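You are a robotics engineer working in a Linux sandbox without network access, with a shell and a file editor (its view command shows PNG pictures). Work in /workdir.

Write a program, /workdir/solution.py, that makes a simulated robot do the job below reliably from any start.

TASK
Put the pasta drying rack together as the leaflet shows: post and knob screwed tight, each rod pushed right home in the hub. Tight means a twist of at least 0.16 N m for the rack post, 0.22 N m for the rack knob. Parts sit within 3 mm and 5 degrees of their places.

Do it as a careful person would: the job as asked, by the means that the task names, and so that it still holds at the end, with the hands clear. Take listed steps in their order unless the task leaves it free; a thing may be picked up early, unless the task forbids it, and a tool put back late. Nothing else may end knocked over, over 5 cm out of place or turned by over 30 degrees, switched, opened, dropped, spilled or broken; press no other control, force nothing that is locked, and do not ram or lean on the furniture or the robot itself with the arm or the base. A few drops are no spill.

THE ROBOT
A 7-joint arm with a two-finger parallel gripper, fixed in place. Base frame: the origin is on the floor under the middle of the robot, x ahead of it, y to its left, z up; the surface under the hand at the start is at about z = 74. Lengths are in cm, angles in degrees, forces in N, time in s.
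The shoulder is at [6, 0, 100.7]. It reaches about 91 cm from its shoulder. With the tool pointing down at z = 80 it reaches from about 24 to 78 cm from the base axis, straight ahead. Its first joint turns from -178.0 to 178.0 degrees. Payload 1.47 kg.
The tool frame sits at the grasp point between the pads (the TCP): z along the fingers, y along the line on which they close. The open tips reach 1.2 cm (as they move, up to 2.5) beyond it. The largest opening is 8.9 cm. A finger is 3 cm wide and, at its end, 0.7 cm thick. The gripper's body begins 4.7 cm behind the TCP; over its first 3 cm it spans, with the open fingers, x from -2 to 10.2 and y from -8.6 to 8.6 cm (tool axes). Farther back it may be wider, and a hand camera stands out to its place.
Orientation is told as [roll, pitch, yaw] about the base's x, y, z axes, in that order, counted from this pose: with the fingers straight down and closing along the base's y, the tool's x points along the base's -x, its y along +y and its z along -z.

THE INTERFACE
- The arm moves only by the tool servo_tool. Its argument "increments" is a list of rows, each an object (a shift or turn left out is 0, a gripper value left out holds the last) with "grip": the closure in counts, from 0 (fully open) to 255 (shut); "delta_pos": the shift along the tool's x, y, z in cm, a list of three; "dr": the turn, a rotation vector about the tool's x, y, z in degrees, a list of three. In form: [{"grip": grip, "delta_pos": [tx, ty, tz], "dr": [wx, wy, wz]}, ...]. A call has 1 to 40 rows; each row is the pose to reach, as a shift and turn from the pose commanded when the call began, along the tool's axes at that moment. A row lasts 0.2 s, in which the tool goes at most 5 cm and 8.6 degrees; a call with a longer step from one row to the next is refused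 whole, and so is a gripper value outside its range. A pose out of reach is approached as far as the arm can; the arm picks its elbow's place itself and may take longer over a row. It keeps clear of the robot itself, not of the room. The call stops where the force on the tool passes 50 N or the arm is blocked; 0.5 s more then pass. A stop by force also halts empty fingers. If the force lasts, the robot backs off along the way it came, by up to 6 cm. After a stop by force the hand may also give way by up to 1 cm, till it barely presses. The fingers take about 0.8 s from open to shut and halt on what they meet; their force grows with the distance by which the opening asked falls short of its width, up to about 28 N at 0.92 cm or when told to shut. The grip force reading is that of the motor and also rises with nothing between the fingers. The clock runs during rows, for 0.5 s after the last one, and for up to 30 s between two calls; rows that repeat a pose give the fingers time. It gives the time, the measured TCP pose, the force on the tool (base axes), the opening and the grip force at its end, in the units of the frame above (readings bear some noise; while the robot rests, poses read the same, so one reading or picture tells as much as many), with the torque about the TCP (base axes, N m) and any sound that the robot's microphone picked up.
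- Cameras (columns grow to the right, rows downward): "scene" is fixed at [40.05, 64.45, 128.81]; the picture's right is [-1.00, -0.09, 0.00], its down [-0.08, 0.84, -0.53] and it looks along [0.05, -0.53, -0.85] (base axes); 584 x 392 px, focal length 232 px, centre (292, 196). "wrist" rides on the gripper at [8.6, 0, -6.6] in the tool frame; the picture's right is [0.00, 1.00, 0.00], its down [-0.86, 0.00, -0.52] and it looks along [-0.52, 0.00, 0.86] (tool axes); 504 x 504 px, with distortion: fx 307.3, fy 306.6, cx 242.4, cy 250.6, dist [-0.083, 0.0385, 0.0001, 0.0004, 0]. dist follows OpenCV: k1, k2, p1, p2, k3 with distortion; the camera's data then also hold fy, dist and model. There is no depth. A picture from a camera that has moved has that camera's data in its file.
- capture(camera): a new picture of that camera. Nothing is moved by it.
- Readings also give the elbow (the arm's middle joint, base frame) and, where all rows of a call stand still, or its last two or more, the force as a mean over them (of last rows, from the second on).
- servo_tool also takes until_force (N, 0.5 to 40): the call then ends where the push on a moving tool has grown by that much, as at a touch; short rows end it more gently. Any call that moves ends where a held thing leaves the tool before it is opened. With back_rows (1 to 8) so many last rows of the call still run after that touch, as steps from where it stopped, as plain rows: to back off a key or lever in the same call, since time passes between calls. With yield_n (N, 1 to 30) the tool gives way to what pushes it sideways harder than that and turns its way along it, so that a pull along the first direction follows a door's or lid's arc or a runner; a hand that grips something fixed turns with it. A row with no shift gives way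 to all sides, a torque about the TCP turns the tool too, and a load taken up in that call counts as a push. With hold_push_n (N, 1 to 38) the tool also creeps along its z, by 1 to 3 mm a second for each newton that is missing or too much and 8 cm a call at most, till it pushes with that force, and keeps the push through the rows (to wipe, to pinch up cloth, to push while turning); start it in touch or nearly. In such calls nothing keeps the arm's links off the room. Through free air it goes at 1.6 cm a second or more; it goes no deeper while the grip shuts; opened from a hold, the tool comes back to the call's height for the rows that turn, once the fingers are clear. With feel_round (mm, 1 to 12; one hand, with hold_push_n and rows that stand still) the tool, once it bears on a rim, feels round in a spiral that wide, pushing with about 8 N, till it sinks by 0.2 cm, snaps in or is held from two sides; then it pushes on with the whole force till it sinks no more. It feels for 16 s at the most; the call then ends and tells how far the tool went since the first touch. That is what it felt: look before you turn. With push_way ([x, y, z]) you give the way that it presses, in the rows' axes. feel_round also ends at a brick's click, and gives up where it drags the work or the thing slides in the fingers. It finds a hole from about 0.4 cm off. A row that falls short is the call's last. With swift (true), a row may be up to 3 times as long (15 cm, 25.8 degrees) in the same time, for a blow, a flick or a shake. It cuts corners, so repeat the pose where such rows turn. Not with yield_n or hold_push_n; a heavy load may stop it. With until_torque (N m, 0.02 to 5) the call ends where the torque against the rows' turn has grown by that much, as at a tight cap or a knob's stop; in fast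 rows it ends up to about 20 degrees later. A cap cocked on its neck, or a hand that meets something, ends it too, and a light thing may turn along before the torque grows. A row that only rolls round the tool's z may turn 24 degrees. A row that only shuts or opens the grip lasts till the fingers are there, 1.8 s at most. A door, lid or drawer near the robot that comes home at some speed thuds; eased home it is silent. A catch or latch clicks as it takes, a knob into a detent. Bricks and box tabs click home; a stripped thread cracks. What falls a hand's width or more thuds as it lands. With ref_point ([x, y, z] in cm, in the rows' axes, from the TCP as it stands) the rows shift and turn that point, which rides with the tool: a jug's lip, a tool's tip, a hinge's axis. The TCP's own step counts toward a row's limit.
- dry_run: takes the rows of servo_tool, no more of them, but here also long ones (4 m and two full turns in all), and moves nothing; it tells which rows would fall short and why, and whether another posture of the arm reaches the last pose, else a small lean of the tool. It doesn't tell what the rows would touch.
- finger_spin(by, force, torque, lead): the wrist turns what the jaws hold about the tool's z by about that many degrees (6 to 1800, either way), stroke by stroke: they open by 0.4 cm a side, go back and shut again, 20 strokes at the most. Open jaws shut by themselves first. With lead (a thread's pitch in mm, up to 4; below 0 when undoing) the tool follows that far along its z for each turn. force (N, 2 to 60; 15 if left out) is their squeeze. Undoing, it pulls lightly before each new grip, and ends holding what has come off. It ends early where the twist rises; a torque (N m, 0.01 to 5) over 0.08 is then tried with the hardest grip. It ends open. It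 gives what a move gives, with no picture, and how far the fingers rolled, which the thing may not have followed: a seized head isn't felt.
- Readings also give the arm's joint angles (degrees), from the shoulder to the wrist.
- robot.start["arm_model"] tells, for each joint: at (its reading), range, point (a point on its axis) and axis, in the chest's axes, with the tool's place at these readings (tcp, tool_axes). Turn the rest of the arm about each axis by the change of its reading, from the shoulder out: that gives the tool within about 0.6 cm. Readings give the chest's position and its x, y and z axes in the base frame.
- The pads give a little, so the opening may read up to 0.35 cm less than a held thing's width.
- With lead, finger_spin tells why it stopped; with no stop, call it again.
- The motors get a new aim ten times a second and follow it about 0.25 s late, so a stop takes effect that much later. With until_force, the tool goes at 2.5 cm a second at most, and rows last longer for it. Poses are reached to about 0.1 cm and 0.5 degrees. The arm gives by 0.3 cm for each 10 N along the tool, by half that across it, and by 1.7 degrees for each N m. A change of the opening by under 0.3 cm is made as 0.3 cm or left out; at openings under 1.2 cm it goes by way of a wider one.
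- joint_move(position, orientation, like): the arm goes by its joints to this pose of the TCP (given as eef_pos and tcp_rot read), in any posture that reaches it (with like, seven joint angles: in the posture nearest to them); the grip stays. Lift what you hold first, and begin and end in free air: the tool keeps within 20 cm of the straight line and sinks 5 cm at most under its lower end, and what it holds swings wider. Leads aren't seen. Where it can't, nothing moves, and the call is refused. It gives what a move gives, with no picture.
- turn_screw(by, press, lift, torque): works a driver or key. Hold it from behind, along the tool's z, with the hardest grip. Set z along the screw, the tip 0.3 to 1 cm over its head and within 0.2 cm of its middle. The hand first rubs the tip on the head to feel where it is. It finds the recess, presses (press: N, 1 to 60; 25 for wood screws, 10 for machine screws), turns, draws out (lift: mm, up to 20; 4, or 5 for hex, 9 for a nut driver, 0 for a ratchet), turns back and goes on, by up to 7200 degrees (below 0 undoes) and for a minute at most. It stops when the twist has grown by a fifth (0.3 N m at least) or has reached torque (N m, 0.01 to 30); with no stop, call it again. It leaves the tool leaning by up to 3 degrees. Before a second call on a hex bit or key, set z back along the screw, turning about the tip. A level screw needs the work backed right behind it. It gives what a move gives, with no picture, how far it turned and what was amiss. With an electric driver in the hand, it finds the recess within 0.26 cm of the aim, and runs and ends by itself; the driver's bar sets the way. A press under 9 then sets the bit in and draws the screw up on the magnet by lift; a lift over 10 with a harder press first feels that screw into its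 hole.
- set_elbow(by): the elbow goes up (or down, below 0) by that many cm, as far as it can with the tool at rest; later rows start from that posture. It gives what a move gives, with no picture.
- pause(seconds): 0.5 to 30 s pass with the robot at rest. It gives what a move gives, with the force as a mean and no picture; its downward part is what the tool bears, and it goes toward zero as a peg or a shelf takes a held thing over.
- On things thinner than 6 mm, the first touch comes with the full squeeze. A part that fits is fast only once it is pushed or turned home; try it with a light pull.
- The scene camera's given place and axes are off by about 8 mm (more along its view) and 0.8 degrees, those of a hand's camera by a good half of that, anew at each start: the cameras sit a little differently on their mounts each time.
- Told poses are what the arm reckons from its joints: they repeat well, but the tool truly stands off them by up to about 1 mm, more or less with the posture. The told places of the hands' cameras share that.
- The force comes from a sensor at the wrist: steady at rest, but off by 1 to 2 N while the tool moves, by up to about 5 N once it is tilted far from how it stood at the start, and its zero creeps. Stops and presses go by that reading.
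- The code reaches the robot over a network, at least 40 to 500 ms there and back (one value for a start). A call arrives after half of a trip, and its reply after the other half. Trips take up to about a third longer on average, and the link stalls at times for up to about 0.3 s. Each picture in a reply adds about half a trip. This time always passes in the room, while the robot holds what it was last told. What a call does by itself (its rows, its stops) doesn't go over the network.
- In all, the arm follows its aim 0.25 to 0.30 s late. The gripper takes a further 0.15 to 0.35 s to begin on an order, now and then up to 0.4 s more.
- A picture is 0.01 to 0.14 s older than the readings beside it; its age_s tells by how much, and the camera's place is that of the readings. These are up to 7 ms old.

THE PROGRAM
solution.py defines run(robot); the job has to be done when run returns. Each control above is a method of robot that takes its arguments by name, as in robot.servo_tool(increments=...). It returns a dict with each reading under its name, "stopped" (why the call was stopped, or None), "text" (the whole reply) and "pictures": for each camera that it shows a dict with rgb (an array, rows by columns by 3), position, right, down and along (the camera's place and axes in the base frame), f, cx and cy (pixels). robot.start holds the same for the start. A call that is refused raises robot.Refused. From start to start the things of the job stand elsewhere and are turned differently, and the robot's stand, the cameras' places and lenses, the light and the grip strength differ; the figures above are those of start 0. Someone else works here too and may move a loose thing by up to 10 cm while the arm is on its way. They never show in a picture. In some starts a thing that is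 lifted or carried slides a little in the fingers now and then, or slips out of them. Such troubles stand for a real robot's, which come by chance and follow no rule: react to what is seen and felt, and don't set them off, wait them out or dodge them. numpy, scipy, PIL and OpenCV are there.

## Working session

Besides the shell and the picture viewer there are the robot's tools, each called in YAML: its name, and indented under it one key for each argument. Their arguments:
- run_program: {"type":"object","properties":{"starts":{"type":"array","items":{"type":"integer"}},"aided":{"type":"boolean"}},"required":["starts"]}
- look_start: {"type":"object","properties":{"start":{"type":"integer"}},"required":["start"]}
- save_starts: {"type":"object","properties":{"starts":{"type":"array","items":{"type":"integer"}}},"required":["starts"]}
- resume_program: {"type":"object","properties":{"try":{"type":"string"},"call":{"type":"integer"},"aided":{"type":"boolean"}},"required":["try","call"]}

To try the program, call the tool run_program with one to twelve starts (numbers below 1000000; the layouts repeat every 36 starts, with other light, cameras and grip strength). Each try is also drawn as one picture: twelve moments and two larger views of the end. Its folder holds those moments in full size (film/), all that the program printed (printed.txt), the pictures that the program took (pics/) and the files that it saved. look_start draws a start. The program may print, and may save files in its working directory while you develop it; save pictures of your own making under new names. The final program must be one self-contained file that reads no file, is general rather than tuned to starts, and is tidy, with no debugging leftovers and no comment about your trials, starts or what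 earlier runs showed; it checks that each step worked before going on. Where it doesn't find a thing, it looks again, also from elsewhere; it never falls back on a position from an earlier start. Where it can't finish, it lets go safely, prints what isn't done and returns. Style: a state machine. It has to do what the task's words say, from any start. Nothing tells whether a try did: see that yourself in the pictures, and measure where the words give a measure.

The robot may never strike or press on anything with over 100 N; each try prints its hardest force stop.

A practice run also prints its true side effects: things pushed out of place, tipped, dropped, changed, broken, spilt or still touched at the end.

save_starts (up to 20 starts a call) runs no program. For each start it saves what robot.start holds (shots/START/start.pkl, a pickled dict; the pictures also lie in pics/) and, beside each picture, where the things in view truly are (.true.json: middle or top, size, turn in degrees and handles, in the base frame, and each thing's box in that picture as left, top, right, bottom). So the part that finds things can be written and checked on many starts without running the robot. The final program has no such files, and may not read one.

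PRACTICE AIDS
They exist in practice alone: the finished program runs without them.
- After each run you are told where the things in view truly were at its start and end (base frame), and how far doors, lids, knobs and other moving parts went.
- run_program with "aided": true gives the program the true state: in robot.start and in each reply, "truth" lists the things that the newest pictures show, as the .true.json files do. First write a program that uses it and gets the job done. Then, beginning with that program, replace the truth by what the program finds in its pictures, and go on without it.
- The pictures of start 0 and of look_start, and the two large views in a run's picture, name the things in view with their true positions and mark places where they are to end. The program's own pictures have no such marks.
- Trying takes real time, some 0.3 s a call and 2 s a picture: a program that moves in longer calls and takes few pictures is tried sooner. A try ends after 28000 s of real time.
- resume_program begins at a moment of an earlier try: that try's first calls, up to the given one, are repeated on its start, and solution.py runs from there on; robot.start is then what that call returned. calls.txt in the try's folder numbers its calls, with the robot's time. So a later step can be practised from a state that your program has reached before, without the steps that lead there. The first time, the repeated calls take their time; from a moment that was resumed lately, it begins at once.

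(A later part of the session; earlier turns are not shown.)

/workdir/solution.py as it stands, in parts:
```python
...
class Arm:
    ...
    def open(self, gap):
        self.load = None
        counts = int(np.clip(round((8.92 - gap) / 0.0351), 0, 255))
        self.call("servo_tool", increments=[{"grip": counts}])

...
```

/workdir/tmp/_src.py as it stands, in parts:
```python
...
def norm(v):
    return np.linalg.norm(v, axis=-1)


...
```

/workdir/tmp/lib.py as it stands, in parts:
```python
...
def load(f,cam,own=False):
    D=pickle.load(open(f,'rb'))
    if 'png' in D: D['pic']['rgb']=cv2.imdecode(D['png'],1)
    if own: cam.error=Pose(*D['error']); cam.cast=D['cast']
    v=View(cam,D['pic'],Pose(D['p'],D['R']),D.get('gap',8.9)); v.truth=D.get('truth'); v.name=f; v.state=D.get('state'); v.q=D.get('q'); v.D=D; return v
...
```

View /workdir/runs/033_start226/film.png

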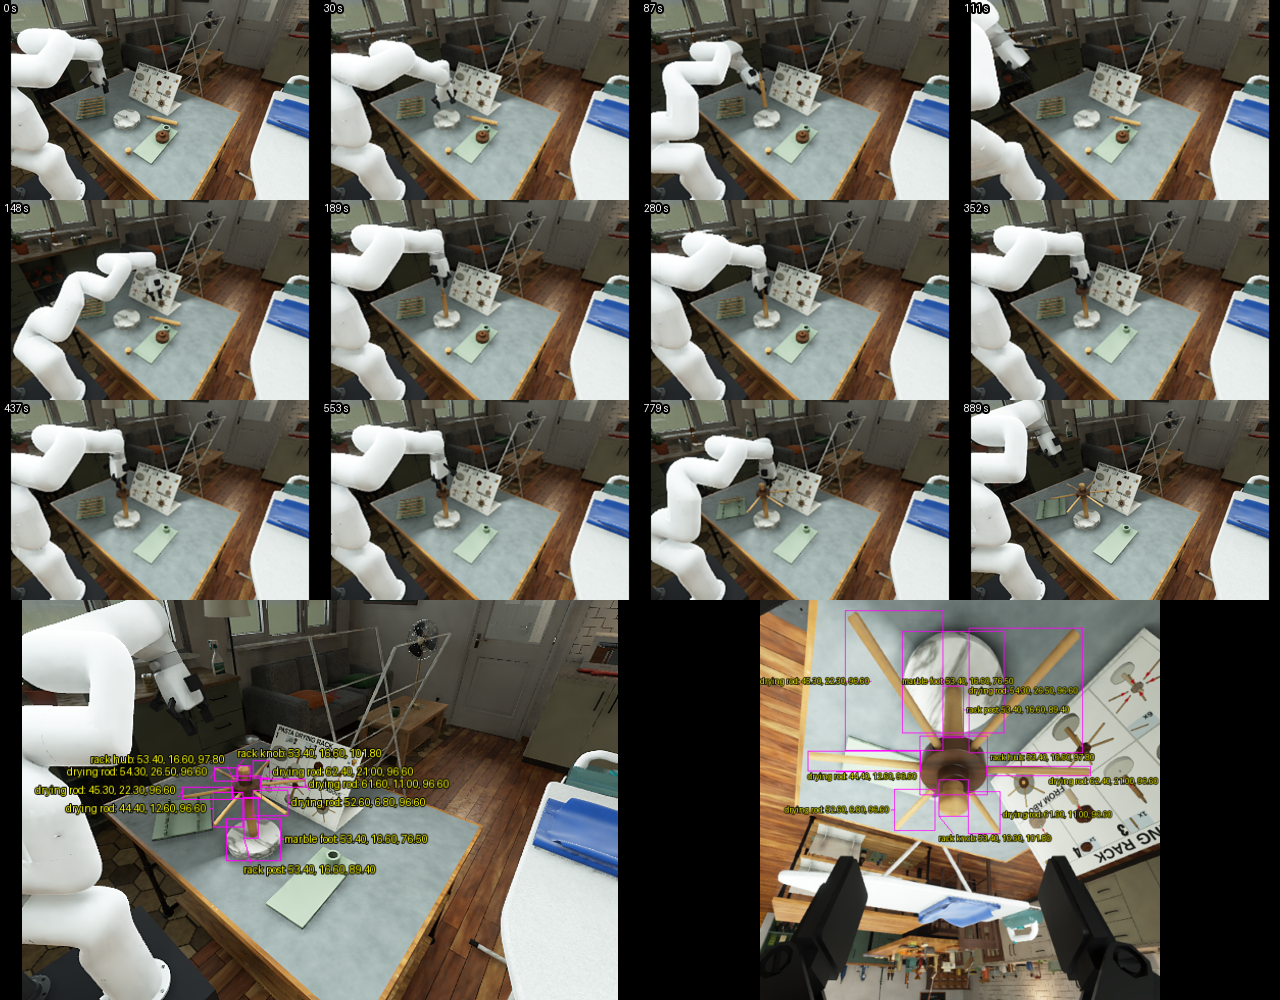

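```bash
cd /workdir; python3 - <<'E'
import numpy as np
D={
219:((68.6,8.0),[(64.8,17.1),(74.7,15.7),(58.8,9.3),(78.4,6.6),(62.5,0.1),(72.5,-1.2)]),
220:((57.7,19.4),[(54.8,28.9),(64.6,26.6),(48.1,21.6),(67.4,17.3),(50.9,12.2),(60.6,9.9)]),
221:((63.6,1.5),[(59.3,10.4),(69.3,9.6),(53.7,2.1),(73.5,0.8),(58.0,-6.7),(67.9,-7.4)]),
222:((41.6,9.4),[(39.8,19.1),(49.2,15.7),(32.2,12.7),(50.8,5.9),(33.7,3.3),(43.2,-0.4)]),
223:((59.5,16.1),[(54.9,24.9),(64.8,24.6),(49.6,16.5),(69.4,15.8),(54.2,7.7),(64.2,7.3)]),
224:((59.3,15.4),[(63.3,24.5),(53.5,23.4),(49.4,14.4),(69.2,16.4),(55.2,6.4),(65.0,7.3)]),
225:((60.6,12.7),[(59.1,22.5),(51.3,16.2),(68.1,19.2),(52.9,6.5),(70.1,9.6),(62.3,3.0)]),
226:((53.4,16.6),[(54.3,26.5),(45.3,22.3),(62.4,21.0),(44.4,12.6),(52.6,6.8),(61.6,11.0)]),
227:((61.5,10.7),[(57.7,19.9),(67.7,18.4),(51.6,12.1),(71.3,9.3),(55.3,2.9),(65.2,1.5)]),
228:((53.7,4.4),[(50.8,13.8),(60.5,11.6),(44.0,6.4),(63.4,2.1),(47.0,-2.9),(56.6,-5.1)]),
229:((56.4,11.4),[(57.3,21.3),(48.3,17.1),(47.4,7.2),(65.4,15.5),(55.5,1.5),(64.5,5.7)]),
230:((58.0,8.7),[(51.8,16.4),(61.7,17.9),(48.2,7.0),(67.8,10.1),(64.2,0.9),(54.5,-0.6)])}
for k,(c,r) in D.items(): print(k,np.round(np.linalg.norm(np.array(r)-c,axis=1),2))
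E
```

```text
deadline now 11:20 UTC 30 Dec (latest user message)
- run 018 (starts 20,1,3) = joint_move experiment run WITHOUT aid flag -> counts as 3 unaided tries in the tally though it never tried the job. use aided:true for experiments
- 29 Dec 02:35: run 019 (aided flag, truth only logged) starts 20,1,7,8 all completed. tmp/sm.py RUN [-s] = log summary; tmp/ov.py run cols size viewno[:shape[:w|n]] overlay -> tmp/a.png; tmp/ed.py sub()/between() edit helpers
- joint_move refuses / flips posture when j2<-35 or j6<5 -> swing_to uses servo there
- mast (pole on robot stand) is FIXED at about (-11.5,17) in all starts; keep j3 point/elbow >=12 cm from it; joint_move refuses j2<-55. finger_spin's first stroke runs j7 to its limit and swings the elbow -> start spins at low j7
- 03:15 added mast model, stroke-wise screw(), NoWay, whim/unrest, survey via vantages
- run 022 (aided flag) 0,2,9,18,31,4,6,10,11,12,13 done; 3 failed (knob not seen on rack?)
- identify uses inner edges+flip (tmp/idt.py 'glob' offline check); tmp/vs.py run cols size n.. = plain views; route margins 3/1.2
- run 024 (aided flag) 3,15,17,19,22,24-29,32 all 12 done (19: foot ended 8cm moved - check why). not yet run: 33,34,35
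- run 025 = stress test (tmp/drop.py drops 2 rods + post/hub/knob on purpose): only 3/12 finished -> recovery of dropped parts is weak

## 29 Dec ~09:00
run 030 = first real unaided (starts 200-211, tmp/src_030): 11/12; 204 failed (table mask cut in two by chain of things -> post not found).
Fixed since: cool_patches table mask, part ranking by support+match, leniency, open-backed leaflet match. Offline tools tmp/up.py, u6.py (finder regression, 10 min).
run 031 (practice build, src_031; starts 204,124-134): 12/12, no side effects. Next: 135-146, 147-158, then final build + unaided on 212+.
219 [9.86 9.82 9.89 9.9  9.98 9.99]
220 [9.93 9.97 9.85 9.92 9.9  9.93]
221 [9.88 9.9  9.92 9.92 9.93 9.88]
222 [9.87 9.87 9.96 9.84 9.98 9.93]
223 [ 9.93 10.02  9.91  9.9   9.93  9.98]
224 [9.94 9.88 9.95 9.95 9.89 9.9 ]
225 [9.91 9.94 9.92 9.89 9.99 9.85]
226 [ 9.94  9.9  10.02  9.85  9.83  9.93]
227 [ 9.95  9.89 10.    9.9   9.96  9.92]
228 [9.84 9.9  9.9  9.97 9.91 9.93]
229 [9.94 9.9  9.93 9.89 9.94 9.9 ]
230 [9.89 9.92 9.95 9.9  9.96 9.94]
```

```bash
cd /workdir && cp solution.py tmp/final_033.py && md5sum solution.py; tail -3 runs/033_start226/calls.txt; tail -2 runs/033_start221/calls.txt
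cat > tmp/twist_test.py <<'E'
import numpy as np
def things(r):
    return {t['name']: t for t in (r.get('truth') or [])}
def run(robot):
    T = things(robot.capture(camera='scene'))
    T.update(things(robot.capture(camera='wrist')))
    print({k: v for k, v in T['rack knob'].items()})
    c = T['rack knob']['centre']
    robot.servo_tool(increments=[{'grip': 110}])
    r = robot.joint_move(position=[c[0], c[1], 116.0], orientation=[0, 0, 180], like=[15, 0, 0, 110, 0, 100, 15])
    print(r['eef_pos'], r['tcp_rot'], r['joint angles'])
    r = robot.servo_tool(increments=[{'delta_pos': [0, 0, (r['eef_pos'][2] - 103.76) * k / 30]} for k in range(1, 31)], until_force=6)
    print(r['eef_pos'], r['stopped'])
    r = robot.servo_tool(increments=[{'grip': 255}])
    r = robot.pause(seconds=1.0)
    zero = r['wrist_torque'][2]
    print('gap', r['finger_gap'], 'torque', r['wrist_torque'])
    for k in range(30):
        robot.servo_tool(increments=[{'dr': [0, 0, -0.75]}, {'dr': [0, 0, -1.5]}])
        r = robot.pause(seconds=0.5)
        T = things(robot.capture(camera='wrist'))
        yaw = {n: [v for kk, v in T[n].items() if 'yaw' in kk or 'turn' in kk] for n in ('rack knob', 'rack hub', 'rack post', 'marble foot') if n in T}
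        print(f"undo {1.5*(k+1):.1f} deg torque {r['wrist_torque'][2]-zero:+.3f}", yaw)
    robot.servo_tool(increments=[{'grip': 110}])
E
cp tmp/twist_test.py solution.py
```

```text
b94016c259f06a032b8463e466e81b79  solution.py
353 885.8 s capture
354 888.6 s joint_move
355 888.8 s capture
312 742.3 s joint_move
313 742.4 s capture
```

resume_program:
  try: "033_start226"
  call: 355
  aided: true

```text
start 226: the program ran to its end; ended at 992 s after 98 calls; force stops 0; side effects: none; picture: runs/034_start226/film.png
truly, at the start (base frame, cm): marble foot middle [53.5, 16.6, 76.5], turned -179.0 degrees; rack hub middle [56.1, -12.3, 77.1], turned -9.0 degrees; drying rod middle [51.4, 57.0, 76.6], turned 57.0 degrees; drying rod middle [49.2, 53.6, 76.6], turned 57.0 degrees; drying rod middle [47.0, 50.3, 76.6], turned 57.0 degrees; drying rod middle [44.8, 46.9, 76.6], turned 57.0 degrees; drying rod middle [42.6, 43.6, 76.6], turned 57.0 degrees; drying rod middle [40.4, 40.2, 76.6], turned 57.0 degrees; rack post middle [67.9, -1.4, 75.5], turned 110.0 degrees; rack knob middle [36.5, -3.9, 75.8], turned 72.0 degrees; rod board middle [45.9, 48.7, 75.3], turned -123.0 degrees; pasta rack leaflet middle [85.0, 19.0, 87.3], turned -90.0 degrees
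truly, at the end (base frame, cm): marble foot middle [53.4, 16.6, 76.5], turned -179.0 degrees; rack hub middle [53.4, 16.6, 97.8], turned 68.0 degrees; drying rod middle [47.4, 24.5, 96.6], turned -134.0 degrees; drying rod middle [43.6, 15.3, 96.6], turned -74.0 degrees; drying rod middle [57.1, 25.9, 96.6], turned 166.0 degrees; drying rod middle [49.4, 7.6, 96.6], turned 147.0 degrees; drying rod middle [59.5, 8.8, 96.7], turned 46.0 degrees; drying rod middle [63.3, 18.0, 96.6], turned 106.0 degrees; rack post middle [53.4, 16.6, 89.5], turned 142.0 degrees; rack knob middle [53.4, 16.6, 101.8], turned 67.0 degrees; pasta rack leaflet middle [85.0, 19.0, 87.3], turned -90.0 degrees; hub board middle [52.7, -11.0, 75.9], turned -87.0 degrees; rod board middle [45.9, 48.6, 75.3], turned -123.0 degrees
k post': [111.0], 'marble foot': [-179.0]}
undo 15.0 deg torque -0.170 {'rack knob': [36.0], 'rack hub': [38.0], 'rack post': [112.0], 'marble foot': [-179.0]}
undo 16.5 deg torque -0.150 {'rack knob': [38.0], 'rack hub': [39.0], 'rack post': [113.0], 'marble foot': [-179.0]}
undo 18.0 deg torque -0.140 {'rack knob': [39.0], 'rack hub': [41.0], 'rack post': [115.0], 'marble foot': [-179.0]}
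undo 19.5 deg torque -0.130 {'rack knob': [41.0], 'rack hub': [42.0], 'rack post': [116.0], 'marble foot': [-179.0]}
undo 21.0 deg torque -0.120 {'rack knob': [42.0], 'rack hub': [44.0], 'rack post': [118.0], 'marble foot': [-179.0]}
undo 22.5 deg torque -0.120 {'rack knob': [44.0], 'rack hub': [45.0], 'rack post': [119.0], 'marble foot': [-179.0]}
undo 24.0 deg torque -0.100 {'rack knob': [46.0], 'rack hub': [47.0], 'rack post': [121.0], 'marble foot': [-179.0]}
undo 25.5 deg torque -0.080 {'rack knob': [47.0], 'rack hub': [48.0], 'rack post': [122.0], 'marble foot': [-179.0]}
undo 27.0 deg torque -0.060 {'rack knob': [49.0], 'rack hub': [50.0], 'rack post': [124.0], 'marble foot': [-179.0]}
undo 28.5 deg torque -0.050 {'rack knob': [50.0], 'rack hub': [51.0], 'rack post': [125.0], 'marble foot': [-179.0]}
undo 30.0 deg torque -0.040 {'rack knob': [52.0], 'rack hub': [53.0], 'rack post': [127.0], 'marble foot': [-179.0]}
undo 31.5 deg torque -0.030 {'rack knob': [53.0], 'rack hub': [54.0], 'rack post': [128.0], 'marble foot': [-179.0]}
undo 33.0 deg torque -0.040 {'rack knob': [55.0], 'rack hub': [56.0], 'rack post': [130.0], 'marble foot': [-179.0]}
undo 34.5 deg torque -0.040 {'rack knob': [56.0], 'rack hub': [57.0], 'rack post': [131.0], 'marble foot': [-179.0]}
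undo 36.0 deg torque -0.020 {'rack knob': [57.0], 'rack hub': [59.0], 'rack post': [132.0], 'marble foot': [-179.0]}
undo 37.5 deg torque -0.030 {'rack knob': [59.0], 'rack hub': [60.0], 'rack post': [134.0], 'marble foot': [-179.0]}
undo 39.0 deg torque -0.030 {'rack knob': [61.0], 'rack hub': [62.0], 'rack post': [136.0], 'marble foot': [-179.0]}
undo 40.5 deg torque -0.040 {'rack knob': [62.0], 'rack hub': [63.0], 'rack post': [137.0], 'marble foot': [-179.0]}
undo 42.0 deg torque -0.040 {'rack knob': [64.0], 'rack hub': [65.0], 'rack post': [139.0], 'marble foot': [-179.0]}
undo 43.5 deg torque -0.040 {'rack knob': [65.0], 'rack hub': [66.0], 'rack post': [140.0], 'marble foot': [-179.0]}
undo 45.0 deg torque -0.030 {'rack knob': [67.0], 'rack hub': [68.0], 'rack post': [142.0], 'marble foot': [-179.0]}
```

```bash
cd /workdir && cp tmp/final_033.py solution.py && md5sum solution.py && head -18 runs/034_start226/printed.txt | cut -c1-220
```

```text
b94016c259f06a032b8463e466e81b79  solution.py
{'name': 'rack knob', 'centre': [53.4, 16.6, 101.8], 'size': [3.4, 3.4, 3.6], 'yaw': 22.0, 'tilt': 0, 'foot_top_z': [100.0, 103.6]}
[53.39, 16.63, 116.01] [-0.1, 0.2, -180.0] [26.2, 8.4, -7.9, 74.9, 1.2, 96.6, 18.5]
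[53.39, 16.6, 103.79] None
gap 3.35 torque [-0.03, 0.04, 0.02]
undo 1.5 deg torque -0.240 {'rack knob': [23.0], 'rack hub': [26.0], 'rack post': [100.0], 'marble foot': [-179.0]}
undo 3.0 deg torque -0.250 {'rack knob': [24.0], 'rack hub': [28.0], 'rack post': [101.0], 'marble foot': [-179.0]}
undo 4.5 deg torque -0.240 {'rack knob': [26.0], 'rack hub': [29.0], 'rack post': [103.0], 'marble foot': [-179.0]}
undo 6.0 deg torque -0.210 {'rack knob': [27.0], 'rack hub': [30.0], 'rack post': [104.0], 'marble foot': [-179.0]}
undo 7.5 deg torque -0.220 {'rack knob': [29.0], 'rack hub': [31.0], 'rack post': [105.0], 'marble foot': [-179.0]}
undo 9.0 deg torque -0.200 {'rack knob': [31.0], 'rack hub': [33.0], 'rack post': [107.0], 'marble foot': [-179.0]}
undo 10.5 deg torque -0.200 {'rack knob': [32.0], 'rack hub': [34.0], 'rack post': [108.0], 'marble foot': [-179.0]}
undo 12.0 deg torque -0.200 {'rack knob': [33.0], 'rack hub': [35.0], 'rack post': [109.0], 'marble foot': [-179.0]}
undo 13.5 deg torque -0.240 {'rack knob': [35.0], 'rack hub': [37.0], 'rack post': [111.0], 'marble foot': [-179.0]}
undo 15.0 deg torque -0.170 {'rack knob': [36.0], 'rack hub': [38.0], 'rack post': [112.0], 'marble foot': [-179.0]}
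undo 16.5 deg torque -0.150 {'rack knob': [38.0], 'rack hub': [39.0], 'rack post': [113.0], 'marble foot': [-179.0]}
undo 18.0 deg torque -0.140 {'rack knob': [39.0], 'rack hub': [41.0], 'rack post': [115.0], 'marble foot': [-179.0]}
undo 19.5 deg torque -0.130 {'rack knob': [41.0], 'rack hub': [42.0], 'rack post': [116.0], 'marble foot': [-179.0]}
undo 21.0 deg torque -0.120 {'rack knob': [42.0], 'rack hub': [44.0], 'rack post': [118.0], 'marble foot': [-179.0]}
```

```bash
cd /workdir && cat > tmp/twist_test2.py <<'E'
import numpy as np
def things(r):
    return {t['name']: t for t in (r.get('truth') or [])}
def run(robot):
    T = things(robot.capture(camera='scene'))
    T.update(things(robot.capture(camera='wrist')))
    c = T['rack knob']['centre']
    robot.servo_tool(increments=[{'grip': 110}])
    b = float(np.degrees(np.arctan2(c[1], c[0] - 6)))
    r = robot.joint_move(position=[c[0], c[1], 116.0], orientation=[0, 0, 180], like=[b, 0, 0, 90, 0, 90, b])
    r = robot.servo_tool(increments=[{'delta_pos': [0, 0, (r['eef_pos'][2] - 103.76) * k / 30]} for k in range(1, 31)], until_force=6)
    zero = np.mean([robot.pause(seconds=1.0)['wrist_torque'][2] for _ in range(4)])
    r = robot.servo_tool(increments=[{'grip': 255}])
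    r = robot.pause(seconds=1.0)
    lines = [f"gap {r['finger_gap']} force {r['finger_force']} zero {zero:.3f} shut {r['wrist_torque']}"]
    def log(a):
        t = np.mean([robot.pause(seconds=0.5)['wrist_torque'][2] for _ in range(2)])
        T = things(robot.capture(camera='wrist'))
        y = [T[n]['yaw'] if n in T else None for n in ('rack knob', 'rack hub', 'rack post', 'marble foot')]
        lines.append(f"{a:+.1f} deg {t - zero:+.3f} {y}")
    a = 0
    log(a)
    for step in [0.5] * 4 + [1.0] * 6:
        robot.servo_tool(increments=[{'dr': [0, 0, step]}])
        a += step
        log(a)
    robot.servo_tool(increments=[{'grip': 110}])
    print("\n".join(lines))
E
cp tmp/twist_test2.py solution.py
```

```text
(no output)
```

resume_program:
  try: "033_start226"
  call: 355
  aided: true

```text
start 226: the program ran to its end; ended at 955 s after 55 calls; force stops 0; side effects: none; picture: runs/035_start226/film.png
truly, at the start (base frame, cm): marble foot middle [53.5, 16.6, 76.5], turned -179.0 degrees; rack hub middle [56.1, -12.3, 77.1], turned -9.0 degrees; drying rod middle [51.4, 57.0, 76.6], turned 57.0 degrees; drying rod middle [49.2, 53.6, 76.6], turned 57.0 degrees; drying rod middle [47.0, 50.3, 76.6], turned 57.0 degrees; drying rod middle [44.8, 46.9, 76.6], turned 57.0 degrees; drying rod middle [42.6, 43.6, 76.6], turned 57.0 degrees; drying rod middle [40.4, 40.2, 76.6], turned 57.0 degrees; rack post middle [67.9, -1.4, 75.5], turned 110.0 degrees; rack knob middle [36.5, -3.9, 75.8], turned 72.0 degrees; rod board middle [45.9, 48.7, 75.3], turned -123.0 degrees; pasta rack leaflet middle [85.0, 19.0, 87.3], turned -90.0 degrees
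truly, at the end (base frame, cm): marble foot middle [53.4, 16.6, 76.5], turned -179.0 degrees; rack hub middle [53.4, 16.6, 97.8], turned 25.0 degrees; drying rod middle [54.4, 26.5, 96.6], turned -177.0 degrees; drying rod middle [45.4, 22.5, 96.6], turned -117.0 degrees; drying rod middle [62.4, 20.8, 96.6], turned 123.0 degrees; drying rod middle [44.3, 12.8, 96.6], turned 104.0 degrees; drying rod middle [52.4, 6.8, 96.6], turned 3.0 degrees; drying rod middle [61.5, 10.9, 96.6], turned 63.0 degrees; rack post middle [53.4, 16.6, 89.4], turned 99.0 degrees; rack knob middle [53.4, 16.6, 101.8], turned 19.0 degrees; pasta rack leaflet middle [85.0, 19.0, 87.3], turned -90.0 degrees; hub board middle [52.7, -11.0, 75.9], turned -87.0 degrees; rod board middle [45.9, 48.6, 75.3], turned -123.0 degrees
gap 3.35 force 28.0 zero 0.018 shut [-0.01, 0.0, 0.02]
+0.0 deg +0.002 [22.0, 26.0, 100.0, -179.0]
+0.5 deg +0.172 [22.0, 26.0, 100.0, -179.0]
+1.0 deg +0.247 [22.0, 26.0, 100.0, -179.0]
+1.5 deg +0.193 [21.0, 25.0, 99.0, -179.0]
+2.0 deg +0.212 [21.0, 25.0, 99.0, -179.0]
+3.0 deg +0.247 [20.0, 25.0, 99.0, -179.0]
+4.0 deg +0.247 [20.0, 25.0, 99.0, -179.0]
+5.0 deg +0.263 [20.0, 25.0, 99.0, -179.0]
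+6.0 deg +0.268 [20.0, 25.0, 99.0, -179.0]
+7.0 deg +0.278 [19.0, 25.0, 99.0, -179.0]
+8.0 deg +0.288 [19.0, 25.0, 99.0, -179.0]
```

```bash
cd /workdir && cp tmp/final_033.py solution.py; cat src/z_debug.py; sed -n 170,198p runs/033_start226/calls.txt; grep -h -i "spin" runs/032_start136/printed.txt | cut -c1-330 | tail -12
```

```text
# ---- practice wrapper
import pickle as _pk, time as _tm, traceback as _tb
np.set_printoptions(precision=2, suppress=True, linewidth=200)
_D = dict(n=0, calls=0, truth=None, fits=[], t=0, depth=0, state='')
_NAME = {'post': 'rack post', 'hub': 'rack hub', 'knob': 'rack knob', 'rod': 'drying rod', 'foot': 'marble foot'}
class _Robot:
    def __init__(s, r): s._r = r; s.start = r.start; s.Refused = r.Refused
    def __getattr__(s, k):
        def f(**a):
            try: o = getattr(s._r, k)(**a)
            except s.Refused as e: print('    REFUSED', k, np.round(a.get('like', 0)), str(e)[:80]); raise
            _D['calls'] += 1
            if k == 'joint_move': print('      jm', np.round(o['joint angles']).astype(int), np.round(o['eef_pos']))
            if 'time_s' in o: _D['t'] = o['time_s']
            if k == 'capture': _D['truth'] = o.get('truth')
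            elif k == 'finger_spin': print('    spin', a['torque'], o['stopped'], o.get('fingers rolled'), o.get('strokes'), 'gap', o['finger_gap'], o['eef_pos'], np.round(o['joint angles']).astype(int), [l for l in o['text'].split('\n') if ':' not in l or 'sound' in l][:3])
            else:
                odd = [l for l in o['text'].split('\n') if not l.startswith(('time_s', 'eef_pos', 'tcp_rot', 'contact_force', 'wrist_torque', 'finger_', 'joint', 'elbow', 'chest', 'truth', 'mean force')) and l.strip()]
                if odd: print('    #%d' % _D['calls'], o['eef_pos'], 'F', o['contact_force'], 'gap', o['finger_gap'], str(odd).replace('the force on the tool changed by as much as was asked', 'touch').split('; the commanded')[0][:200], [l for l in odd if 'sound' in l or 'heard' in l] or '')
                if k == 'joint_move' and np.abs(np.array(o['joint angles']) - a['like']).max() > 25: print('    posture', np.round(a['like']), '->', o['joint angles'])
            return o
        return f
_look = Arm.look
def look(s):
    v = _look(s); _D['n'] += 1; v.n = _D['n']; v.truth = _D['truth']
    _pk.dump(dict(pic={k: x for k, x in v.lens.items() if k != 'rgb'}, png=cv2.imencode('.png', v.lens['rgb'])[1], p=s.pose.p, R=s.pose.R, q=s.q, gap=s.gap, truth=v.truth, state=_D['state'],
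                  error=(s.camera.error.p, s.camera.error.R), cast=s.camera.cast.copy()), open('v%03d.pkl' % v.n, 'wb'))
    return v
Arm.look = look
def _say(tag, t, views):
    c = [x for v in views for x in v.truth or [] if x['name'] == _NAME.get(t.shape.name)]
    e = ''
    if c:
        c = min(c, key=lambda x: norm(t.middle - x['centre'])); e = 'err %s tilt %d' % (t.middle - c['centre'], c['tilt']) + (' yaw %d' % c['yaw'] if t.shape in (HUB, ROD) else '')
    print('    %s %s v%d s%.2f %s tilt %.1f az %.1f %s' % (tag, t.shape.name, views[-1].n, t.support, t.middle, angle_between(t.pose.z, UP), bearing(t.pose.z), e))
def _pack(b):
    if isinstance(b, Thing): return (b.shape.name, b.pose.p, b.pose.R)
    if isinstance(b, Leaflet): return ('leaflet', b.pose.p, b.pose.R)
def _wrap(name):
    f = globals()[name]
    def g(thing, views, *a, **k):
        _D['depth'] += 1
        try: t = f(thing, views, *a, **k)
        finally: _D['depth'] -= 1
        if not _D['depth'] and views:
            if thing.shape is not CUP: _say(name, t, views)
            _D['fits'].append((name, _D['state'], [v.n for v in views], _pack(thing), _pack(t), t.support))
        return t
    globals()[name] = g
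for _n in ('fit', 'track', 'identify'): _wrap(_n)
_hb = hole_bearing
def hole_bearing(hub, views, bodies):
    r = _hb(hub, views, bodies); print('    holes', r, [x['yaw'] % 60 for x in views[0].truth or [] if x['name'] == 'rack hub']); return r
_sw = Arm.swing_to
def swing_to(s, pose, q):
    r = _sw(s, pose, q)
    if not q[5] > 5: print('      sv', q.round().astype(int), '->', s.q.round().astype(int), s.pose.p.round(), 'gap %.1f %.1f' % s.pose.gap_to(pose))
    return r
Arm.swing_to = swing_to
_tr = Arm.travel
def travel(s, pose, q, bodies):
    try: return _tr(s, pose, q, bodies)
    except NoWay as e:
        print('    NOWAY', e, s.q.round().astype(int), np.round(q).astype(int))
        _pk.dump(dict(q0=s.q, q=q, carried=s.carried(), bodies=[_pack(b) or ('box', b.pose.p, b.pose.R, b.half) for b in bodies]), open('noway%d.pkl' % _D['calls'], 'wb')); raise
Arm.travel = travel
_push = Job.push_in
def push_in(s, place):
    r = _push(s, place); print('    pushed %s short %.2f' % (place.shape.name, r)); return r
Job.push_in = push_in
_cl = Job.check_load
def check_load(s, view):
    a = s.arm.load; _cl(s, view); b = s.arm.load
    print('      load moved', b.pose.p - a.pose.p, '%.1f deg' % angle_between(a.pose.z, b.pose.z))
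Job.check_load = check_load
_step = Job.step
def step(s, state):
    _D['state'] = state.name
    print('%s call %d t=%.0f cpu=%.0f' % (state.name, _D['calls'], _D['t'], _tm.process_time()))
    r = _step(s, state)
    if state is State.CALIBRATE: print('    camera', s.arm.camera.error.p, rotation_vector(s.arm.camera.error.R))
    if r is State.PICK:
        g, a, b = s.plan
        print('    plan', 'mount' if s.mounting else 'aside', 'grip', g.pose.p, 'lean %.0f' % np.degrees(np.arctan2(-g.pose.z[0], -g.pose.z[2])), 'open %.1f cost %.1f %.1f %.1f' % (g.opening, g.cost, a.cost, b.cost), a.posture.round().astype(int), b.posture.round().astype(int))
    if _STOP(s, state, r): return State.END
    return r
Job.step = step
_STOP = lambda job, state, nxt: False
def run(robot):
    job = Job(_Robot(robot))
    try: job.run()
    except Exception: print(_tb.format_exc())
    _pk.dump(_D['fits'], open('fits.pkl', 'wb'))
    print(' ' * 3000 + '\nEND setbacks %d stack %d rods %d t=%.0f cpu=%.0f' % (job.setbacks, len(job.scene.stack), len(job.scene.filled), _D['t'], _tm.process_time()))
170 425.0 s servo_tool
171 434.1 s finger_spin
172 436.7 s servo_tool
173 445.6 s finger_spin
174 448.4 s servo_tool
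175 457.7 s finger_spin
176 460.5 s servo_tool
177 469.6 s finger_spin
178 472.4 s servo_tool
179 481.8 s finger_spin
180 484.5 s servo_tool
181 493.6 s finger_spin
182 496.4 s servo_tool
183 505.2 s finger_spin
184 508.1 s servo_tool
185 517.5 s finger_spin
186 520.1 s servo_tool
187 529.2 s finger_spin
188 532.0 s servo_tool
189 541.5 s finger_spin
190 544.1 s servo_tool
191 553.2 s finger_spin
192 556.0 s servo_tool
193 569.8 s finger_spin
194 571.6 s servo_tool
195 572.8 s servo_tool
196 574.4 s servo_tool
197 577.1 s joint_move
198 577.3 s capture
    spin 0.3 None 180.0 2 gap 4.88 [60.64, 19.64, 104.28] [26 21 -8 77  3 82 93] []
    spin 0.3 None 180.0 2 gap 4.88 [60.65, 19.64, 104.26] [25 21 -7 77  2 82 93] []
    spin 0.3 None 180.0 2 gap 4.88 [60.66, 19.7, 104.19] [24 21 -6 77  2 82 93] []
    spin 0.3 None 180.0 2 gap 4.88 [60.67, 19.65, 104.14] [24 21 -5 77  2 82 94] []
    spin 0.3 None 180.0 2 gap 4.88 [60.66, 19.6, 104.1] [24 21 -5 78  2 81 94] []
    spin 0.3 None 180.0 2 gap 4.88 [60.65, 19.66, 104.03] [23 21 -5 77  2 82 94] []
    spin 0.3 None 180.0 2 gap 4.88 [60.65, 19.7, 103.92] [23 21 -4 78  2 81 94] []
    spin 0.3 None 180.0 2 gap 4.88 [60.67, 19.66, 103.92] [23 21 -4 78  2 81 94] []
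    spin 0.3 None 180.0 2 gap 4.88 [60.69, 19.63, 103.88] [23 21 -4 78  2 81 94] []
    spin 0.3 None 180.0 2 gap 4.88 [60.69, 19.6, 103.84] [23 21 -4 78  2 81 94] []
    spin 0.3 None 180.0 2 gap 4.88 [60.62, 19.59, 103.8] [23 21 -4 78  2 81 94] []
    spin 0.3 the twist at the wrist rose to the torque asked for 1.0 2 gap 4.88 [60.66, 19.7, 103.84] [  6  22  18  77  -7  82 -76] []
```

```bash
cd /workdir && cat runs/02[2-9]_start*/printed.txt runs/03[12]_start*/printed.txt | grep "  spin" | grep -v " None " | sed -E 's/ gap.*//; s/ -?[0-9.]+ [0-9]+$//' | sort | uniq -c
cat > tmp/twist_test3.py <<'E'
import numpy as np
def things(r):
    return {t['name']: t for t in (r.get('truth') or [])}
def run(robot):
    lines = []
    zero = np.mean([robot.pause(seconds=0.5)['wrist_torque'][2] for _ in range(4)])
    def log(a):
        t = np.mean([robot.pause(seconds=0.5)['wrist_torque'][2] for _ in range(2)])
        T = things(robot.capture(camera='wrist'))
        y = [T[n]['yaw'] if n in T else None for n in ('rack knob', 'rack hub', 'rack post')]
        lines.append(f"{a:+.0f} {t - zero:+.3f} {y}")
    r = robot.servo_tool(increments=[{'grip': 255}])
    a = 0
    log(a)
    r = robot.servo_tool(increments=[{'dr': [0, 0, 2.0 * k]} for k in range(1, 41)], until_torque=0.08)
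    lines.append(f"{r['stopped']} {r['tcp_rot']}")
    log(a)
    for step in [3.0] * 34:
        robot.servo_tool(increments=[{'dr': [0, 0, step / 2]}, {'dr': [0, 0, step]}])
        a += step
        log(a)
    robot.servo_tool(increments=[{'grip': 110}])
    print("\n".join(lines))
E
cp tmp/twist_test3.py solution.py
```

```text
     97     spin 0.28 the twist at the wrist rose to the torque asked for
     92     spin 0.3 the twist at the wrist rose to the torque asked for
```

resume_program:
  try: "033_start226"
  call: 192
  aided: true

```text
start 226: the program ran to its end; ended at 709 s after 149 calls; force stops 0; side effects: none; picture: runs/036_start226/film.png
truly, at the start (base frame, cm): marble foot middle [53.5, 16.6, 76.5], turned -179.0 degrees; rack hub middle [56.1, -12.3, 77.1], turned -9.0 degrees; drying rod middle [51.4, 57.0, 76.6], turned 57.0 degrees; drying rod middle [49.2, 53.6, 76.6], turned 57.0 degrees; drying rod middle [47.0, 50.3, 76.6], turned 57.0 degrees; drying rod middle [44.8, 46.9, 76.6], turned 57.0 degrees; drying rod middle [42.6, 43.6, 76.6], turned 57.0 degrees; drying rod middle [40.4, 40.2, 76.6], turned 57.0 degrees; rack post middle [67.9, -1.4, 75.5], turned 110.0 degrees; rack knob middle [36.5, -3.9, 75.8], turned 72.0 degrees; rod board middle [45.9, 48.7, 75.3], turned -123.0 degrees; pasta rack leaflet middle [85.0, 19.0, 87.3], turned -90.0 degrees
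truly, at the end (base frame, cm): marble foot middle [53.4, 16.6, 76.5], turned -179.0 degrees; rack hub middle [53.4, 16.6, 97.8], turned 24.0 degrees; drying rod middle [51.4, 57.0, 76.6], turned 57.0 degrees; drying rod middle [49.2, 53.6, 76.6], turned 57.0 degrees; drying rod middle [47.0, 50.3, 76.6], turned 57.0 degrees; drying rod middle [44.8, 46.9, 76.6], turned 57.0 degrees; drying rod middle [42.6, 43.6, 76.6], turned 57.0 degrees; drying rod middle [40.4, 40.2, 76.6], turned 57.0 degrees; rack post middle [53.4, 16.6, 89.4], turned 99.0 degrees; rack knob middle [53.4, 16.6, 101.8], turned 13.0 degrees; pasta rack leaflet middle [85.0, 19.0, 87.3], turned -90.0 degrees; hub board middle [52.7, -11.0, 75.9], turned -87.0 degrees; rod board middle [45.9, 48.7, 75.3], turned -123.0 degrees
+0 +0.005 [28.0, 25.0, 99.0]
stopped in row 2: the torque grew by the amount asked; the commanded pose is now the measured one [0.2, 0.1, -75.4]
+0 -0.215 [28.0, 25.0, 99.0]
+3 +0.235 [25.0, 25.0, 99.0]
+6 +0.305 [22.0, 25.0, 99.0]
+9 +0.305 [21.0, 25.0, 99.0]
+12 +0.255 [21.0, 25.0, 99.0]
+15 +0.240 [21.0, 25.0, 99.0]
+18 +0.270 [21.0, 25.0, 99.0]
+21 +0.265 [20.0, 25.0, 99.0]
+24 +0.310 [20.0, 24.0, 99.0]
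+27 +0.315 [20.0, 24.0, 99.0]
+30 +0.285 [19.0, 24.0, 99.0]
+33 +0.270 [19.0, 24.0, 99.0]
+36 +0.225 [19.0, 24.0, 99.0]
+39 +0.270 [19.0, 24.0, 99.0]
+42 +0.270 [18.0, 24.0, 99.0]
+45 +0.315 [18.0, 24.0, 99.0]
+48 +0.290 [18.0, 24.0, 99.0]
+51 +0.300 [17.0, 24.0, 99.0]
+54 +0.250 [17.0, 24.0, 99.0]
+57 +0.265 [17.0, 24.0, 99.0]
+60 +0.275 [17.0, 24.0, 99.0]
+63 +0.295 [16.0, 24.0, 99.0]
+66 +0.300 [16.0, 24.0, 99.0]
+69 +0.315 [16.0, 24.0, 99.0]
+72 +0.280 [15.0, 24.0, 99.0]
+75 +0.235 [15.0, 24.0, 99.0]
+78 +0.260 [15.0, 24.0, 99.0]
+81 +0.285 [15.0, 24.0, 99.0]
+84 +0.305 [14.0, 24.0, 99.0]
+87 +0.315 [14.0, 24.0, 99.0]
+90 +0.285 [14.0, 24.0, 99.0]
+93 +0.195 [14.0, 24.0, 99.0]
+96 +0.275 [13.0, 24.0, 99.0]
+99 +0.280 [13.0, 24.0, 99.0]
+102 +0.305 [13.0, 24.0, 99.0]
```

```bash
cd /workdir && cat > tmp/twist_test4.py <<'E'
import numpy as np
def things(r):
    return {t['name']: t for t in (r.get('truth') or [])}
def run(robot):
    lines = []
    zero = np.mean([robot.pause(seconds=0.5)['wrist_torque'][2] for _ in range(4)])
    def log(a):
        t = np.mean([robot.pause(seconds=0.5)['wrist_torque'][2] for _ in range(2)])
        T = things(robot.capture(camera='wrist'))
        y = [int(T[n]['yaw']) if n in T else None for n in ('rack knob', 'rack hub', 'rack post')]
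        lines.append(f"{a:+.0f} {t - zero:+.3f} {y}")
        return t - zero
    r = robot.servo_tool(increments=[{'grip': 255}])
    a = 0
    t = log(a)
    while a < 200:
        step = 12 if a < 108 and t < 0.06 else 3
        robot.servo_tool(increments=[{'dr': [0, 0, step * k / 3]} for k in (1, 2, 3)])
        a += step
        t = log(a)
    robot.servo_tool(increments=[{'grip': 110}])
    print("\n".join(lines))
E
cp tmp/twist_test4.py solution.py
```

```text
(no output)
```

resume_program:
  try: "033_start226"
  call: 190
  aided: true

```text
start 226: the program ran to its end; ended at 726 s after 169 calls; force stops 0; side effects: none; picture: runs/037_start226/film.png
truly, at the start (base frame, cm): marble foot middle [53.5, 16.6, 76.5], turned -179.0 degrees; rack hub middle [56.1, -12.3, 77.1], turned -9.0 degrees; drying rod middle [51.4, 57.0, 76.6], turned 57.0 degrees; drying rod middle [49.2, 53.6, 76.6], turned 57.0 degrees; drying rod middle [47.0, 50.3, 76.6], turned 57.0 degrees; drying rod middle [44.8, 46.9, 76.6], turned 57.0 degrees; drying rod middle [42.6, 43.6, 76.6], turned 57.0 degrees; drying rod middle [40.4, 40.2, 76.6], turned 57.0 degrees; rack post middle [67.9, -1.4, 75.5], turned 110.0 degrees; rack knob middle [36.5, -3.9, 75.8], turned 72.0 degrees; rod board middle [45.9, 48.7, 75.3], turned -123.0 degrees; pasta rack leaflet middle [85.0, 19.0, 87.3], turned -90.0 degrees
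truly, at the end (base frame, cm): marble foot middle [53.4, 16.6, 76.5], turned -179.0 degrees; rack hub middle [53.4, 16.6, 97.8], turned 24.0 degrees; drying rod middle [51.4, 57.0, 76.6], turned 57.0 degrees; drying rod middle [49.2, 53.6, 76.6], turned 57.0 degrees; drying rod middle [47.0, 50.3, 76.6], turned 57.0 degrees; drying rod middle [44.8, 46.9, 76.6], turned 57.0 degrees; drying rod middle [42.6, 43.6, 76.6], turned 57.0 degrees; drying rod middle [40.4, 40.2, 76.6], turned 57.0 degrees; rack post middle [53.4, 16.6, 89.4], turned 99.0 degrees; rack knob middle [53.4, 16.6, 101.8], turned 20.0 degrees; pasta rack leaflet middle [85.0, 19.0, 87.3], turned -90.0 degrees; hub board middle [52.7, -11.0, 75.9], turned -87.0 degrees; rod board middle [45.9, 48.7, 75.3], turned -123.0 degrees
+0 +0.003 [-153, 25, 99]
+12 +0.012 [-165, 25, 99]
+24 -0.017 [-176, 25, 99]
+36 +0.007 [172, 25, 99]
+48 +0.007 [159, 25, 99]
+60 -0.007 [147, 25, 99]
+72 +0.007 [135, 25, 99]
+84 -0.013 [124, 25, 99]
+96 -0.003 [111, 25, 99]
+108 +0.003 [99, 25, 99]
+111 +0.028 [96, 25, 99]
+114 +0.018 [93, 25, 99]
+117 +0.037 [91, 25, 99]
+120 +0.028 [87, 25, 99]
+123 +0.018 [85, 25, 99]
+126 +0.028 [81, 25, 99]
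+129 +0.033 [78, 25, 99]
+132 +0.007 [75, 25, 99]
+135 +0.023 [72, 25, 99]
+138 +0.023 [69, 25, 99]
+141 +0.018 [67, 25, 99]
+144 +0.033 [63, 25, 99]
+147 +0.033 [60, 25, 99]
+150 +0.007 [57, 25, 99]
+153 +0.037 [54, 25, 99]
+156 +0.028 [51, 25, 99]
+159 +0.018 [48, 25, 99]
+162 +0.037 [45, 25, 99]
+165 +0.028 [42, 25, 99]
+168 +0.028 [39, 25, 99]
+171 +0.058 [36, 25, 99]
+174 +0.107 [34, 25, 99]
+177 +0.172 [30, 25, 99]
+180 +0.208 [28, 25, 99]
+183 +0.268 [25, 25, 99]
+186 +0.312 [22, 25, 99]
+189 +0.293 [21, 24, 99]
+192 +0.283 [21, 24, 99]
+195 +0.263 [21, 24, 99]
+198 +0.263 [21, 24, 99]
+201 +0.283 [20, 24, 99]
```

```bash
cd /workdir && cp tmp/final_033.py solution.py && md5sum solution.py
python3 - <<'E'
import glob,pickle
for d in sorted(glob.glob('/workdir/runs/03[12]_start*')):
    seq=[]
    for f in sorted(glob.glob(d+'/v*.pkl')):
        v=pickle.load(open(f,'rb')); T={t['name']:t for t in v['truth'] or []}
        if all(n in T for n in('rack knob','rack post','marble foot')) and abs(T['rack knob']['centre'][2]-101.8)<0.15:
            seq.append((int((T['rack knob']['yaw']-T['rack post']['yaw'])%360),int((T['rack post']['yaw']-T['marble foot']['yaw'])%360)))
    print(d.split('/')[-1],len(seq),'knob-post',seq[0][0],'->',seq[-1][0],' post-foot',seq[0][1],'->',seq[-1][1])
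E
```

```text
b94016c259f06a032b8463e466e81b79  solution.py
031_start124 56 knob-post 136 -> 136  post-foot 344 -> 344
031_start125 56 knob-post 262 -> 262  post-foot 342 -> 342
031_start126 56 knob-post 96 -> 96  post-foot 28 -> 28
031_start127 56 knob-post 9 -> 9  post-foot 186 -> 186
031_start128 56 knob-post 16 -> 16  post-foot 333 -> 333
031_start129 56 knob-post 5 -> 4  post-foot 248 -> 249
031_start130 56 knob-post 242 -> 242  post-foot 196 -> 196
031_start131 59 knob-post 220 -> 220  post-foot 135 -> 135
031_start132 56 knob-post 255 -> 255  post-foot 5 -> 5
031_start133 56 knob-post 336 -> 336  post-foot 221 -> 221
031_start134 56 knob-post 118 -> 119  post-foot 77 -> 77
031_start204 56 knob-post 260 -> 260  post-foot 4 -> 4
032_start135 56 knob-post 352 -> 352  post-foot 277 -> 277
032_start136 59 knob-post 208 -> 208  post-foot 264 -> 264
032_start137 56 knob-post 109 -> 109  post-foot 121 -> 121
032_start138 56 knob-post 189 -> 190  post-foot 264 -> 264
032_start139 58 knob-post 331 -> 331  post-foot 238 -> 238
032_start140 56 knob-post 328 -> 328  post-foot 278 -> 278
032_start141 56 knob-post 233 -> 233  post-foot 95 -> 95
032_start142 56 knob-post 203 -> 203  post-foot 47 -> 47
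032_start143 56 knob-post 112 -> 112  post-foot 290 -> 290
032_start144 56 knob-post 231 -> 231  post-foot 117 -> 117
032_start145 56 knob-post 56 -> 56  post-foot 349 -> 349
032_start146 58 knob-post 262 -> 262  post-foot 35 -> 35
```

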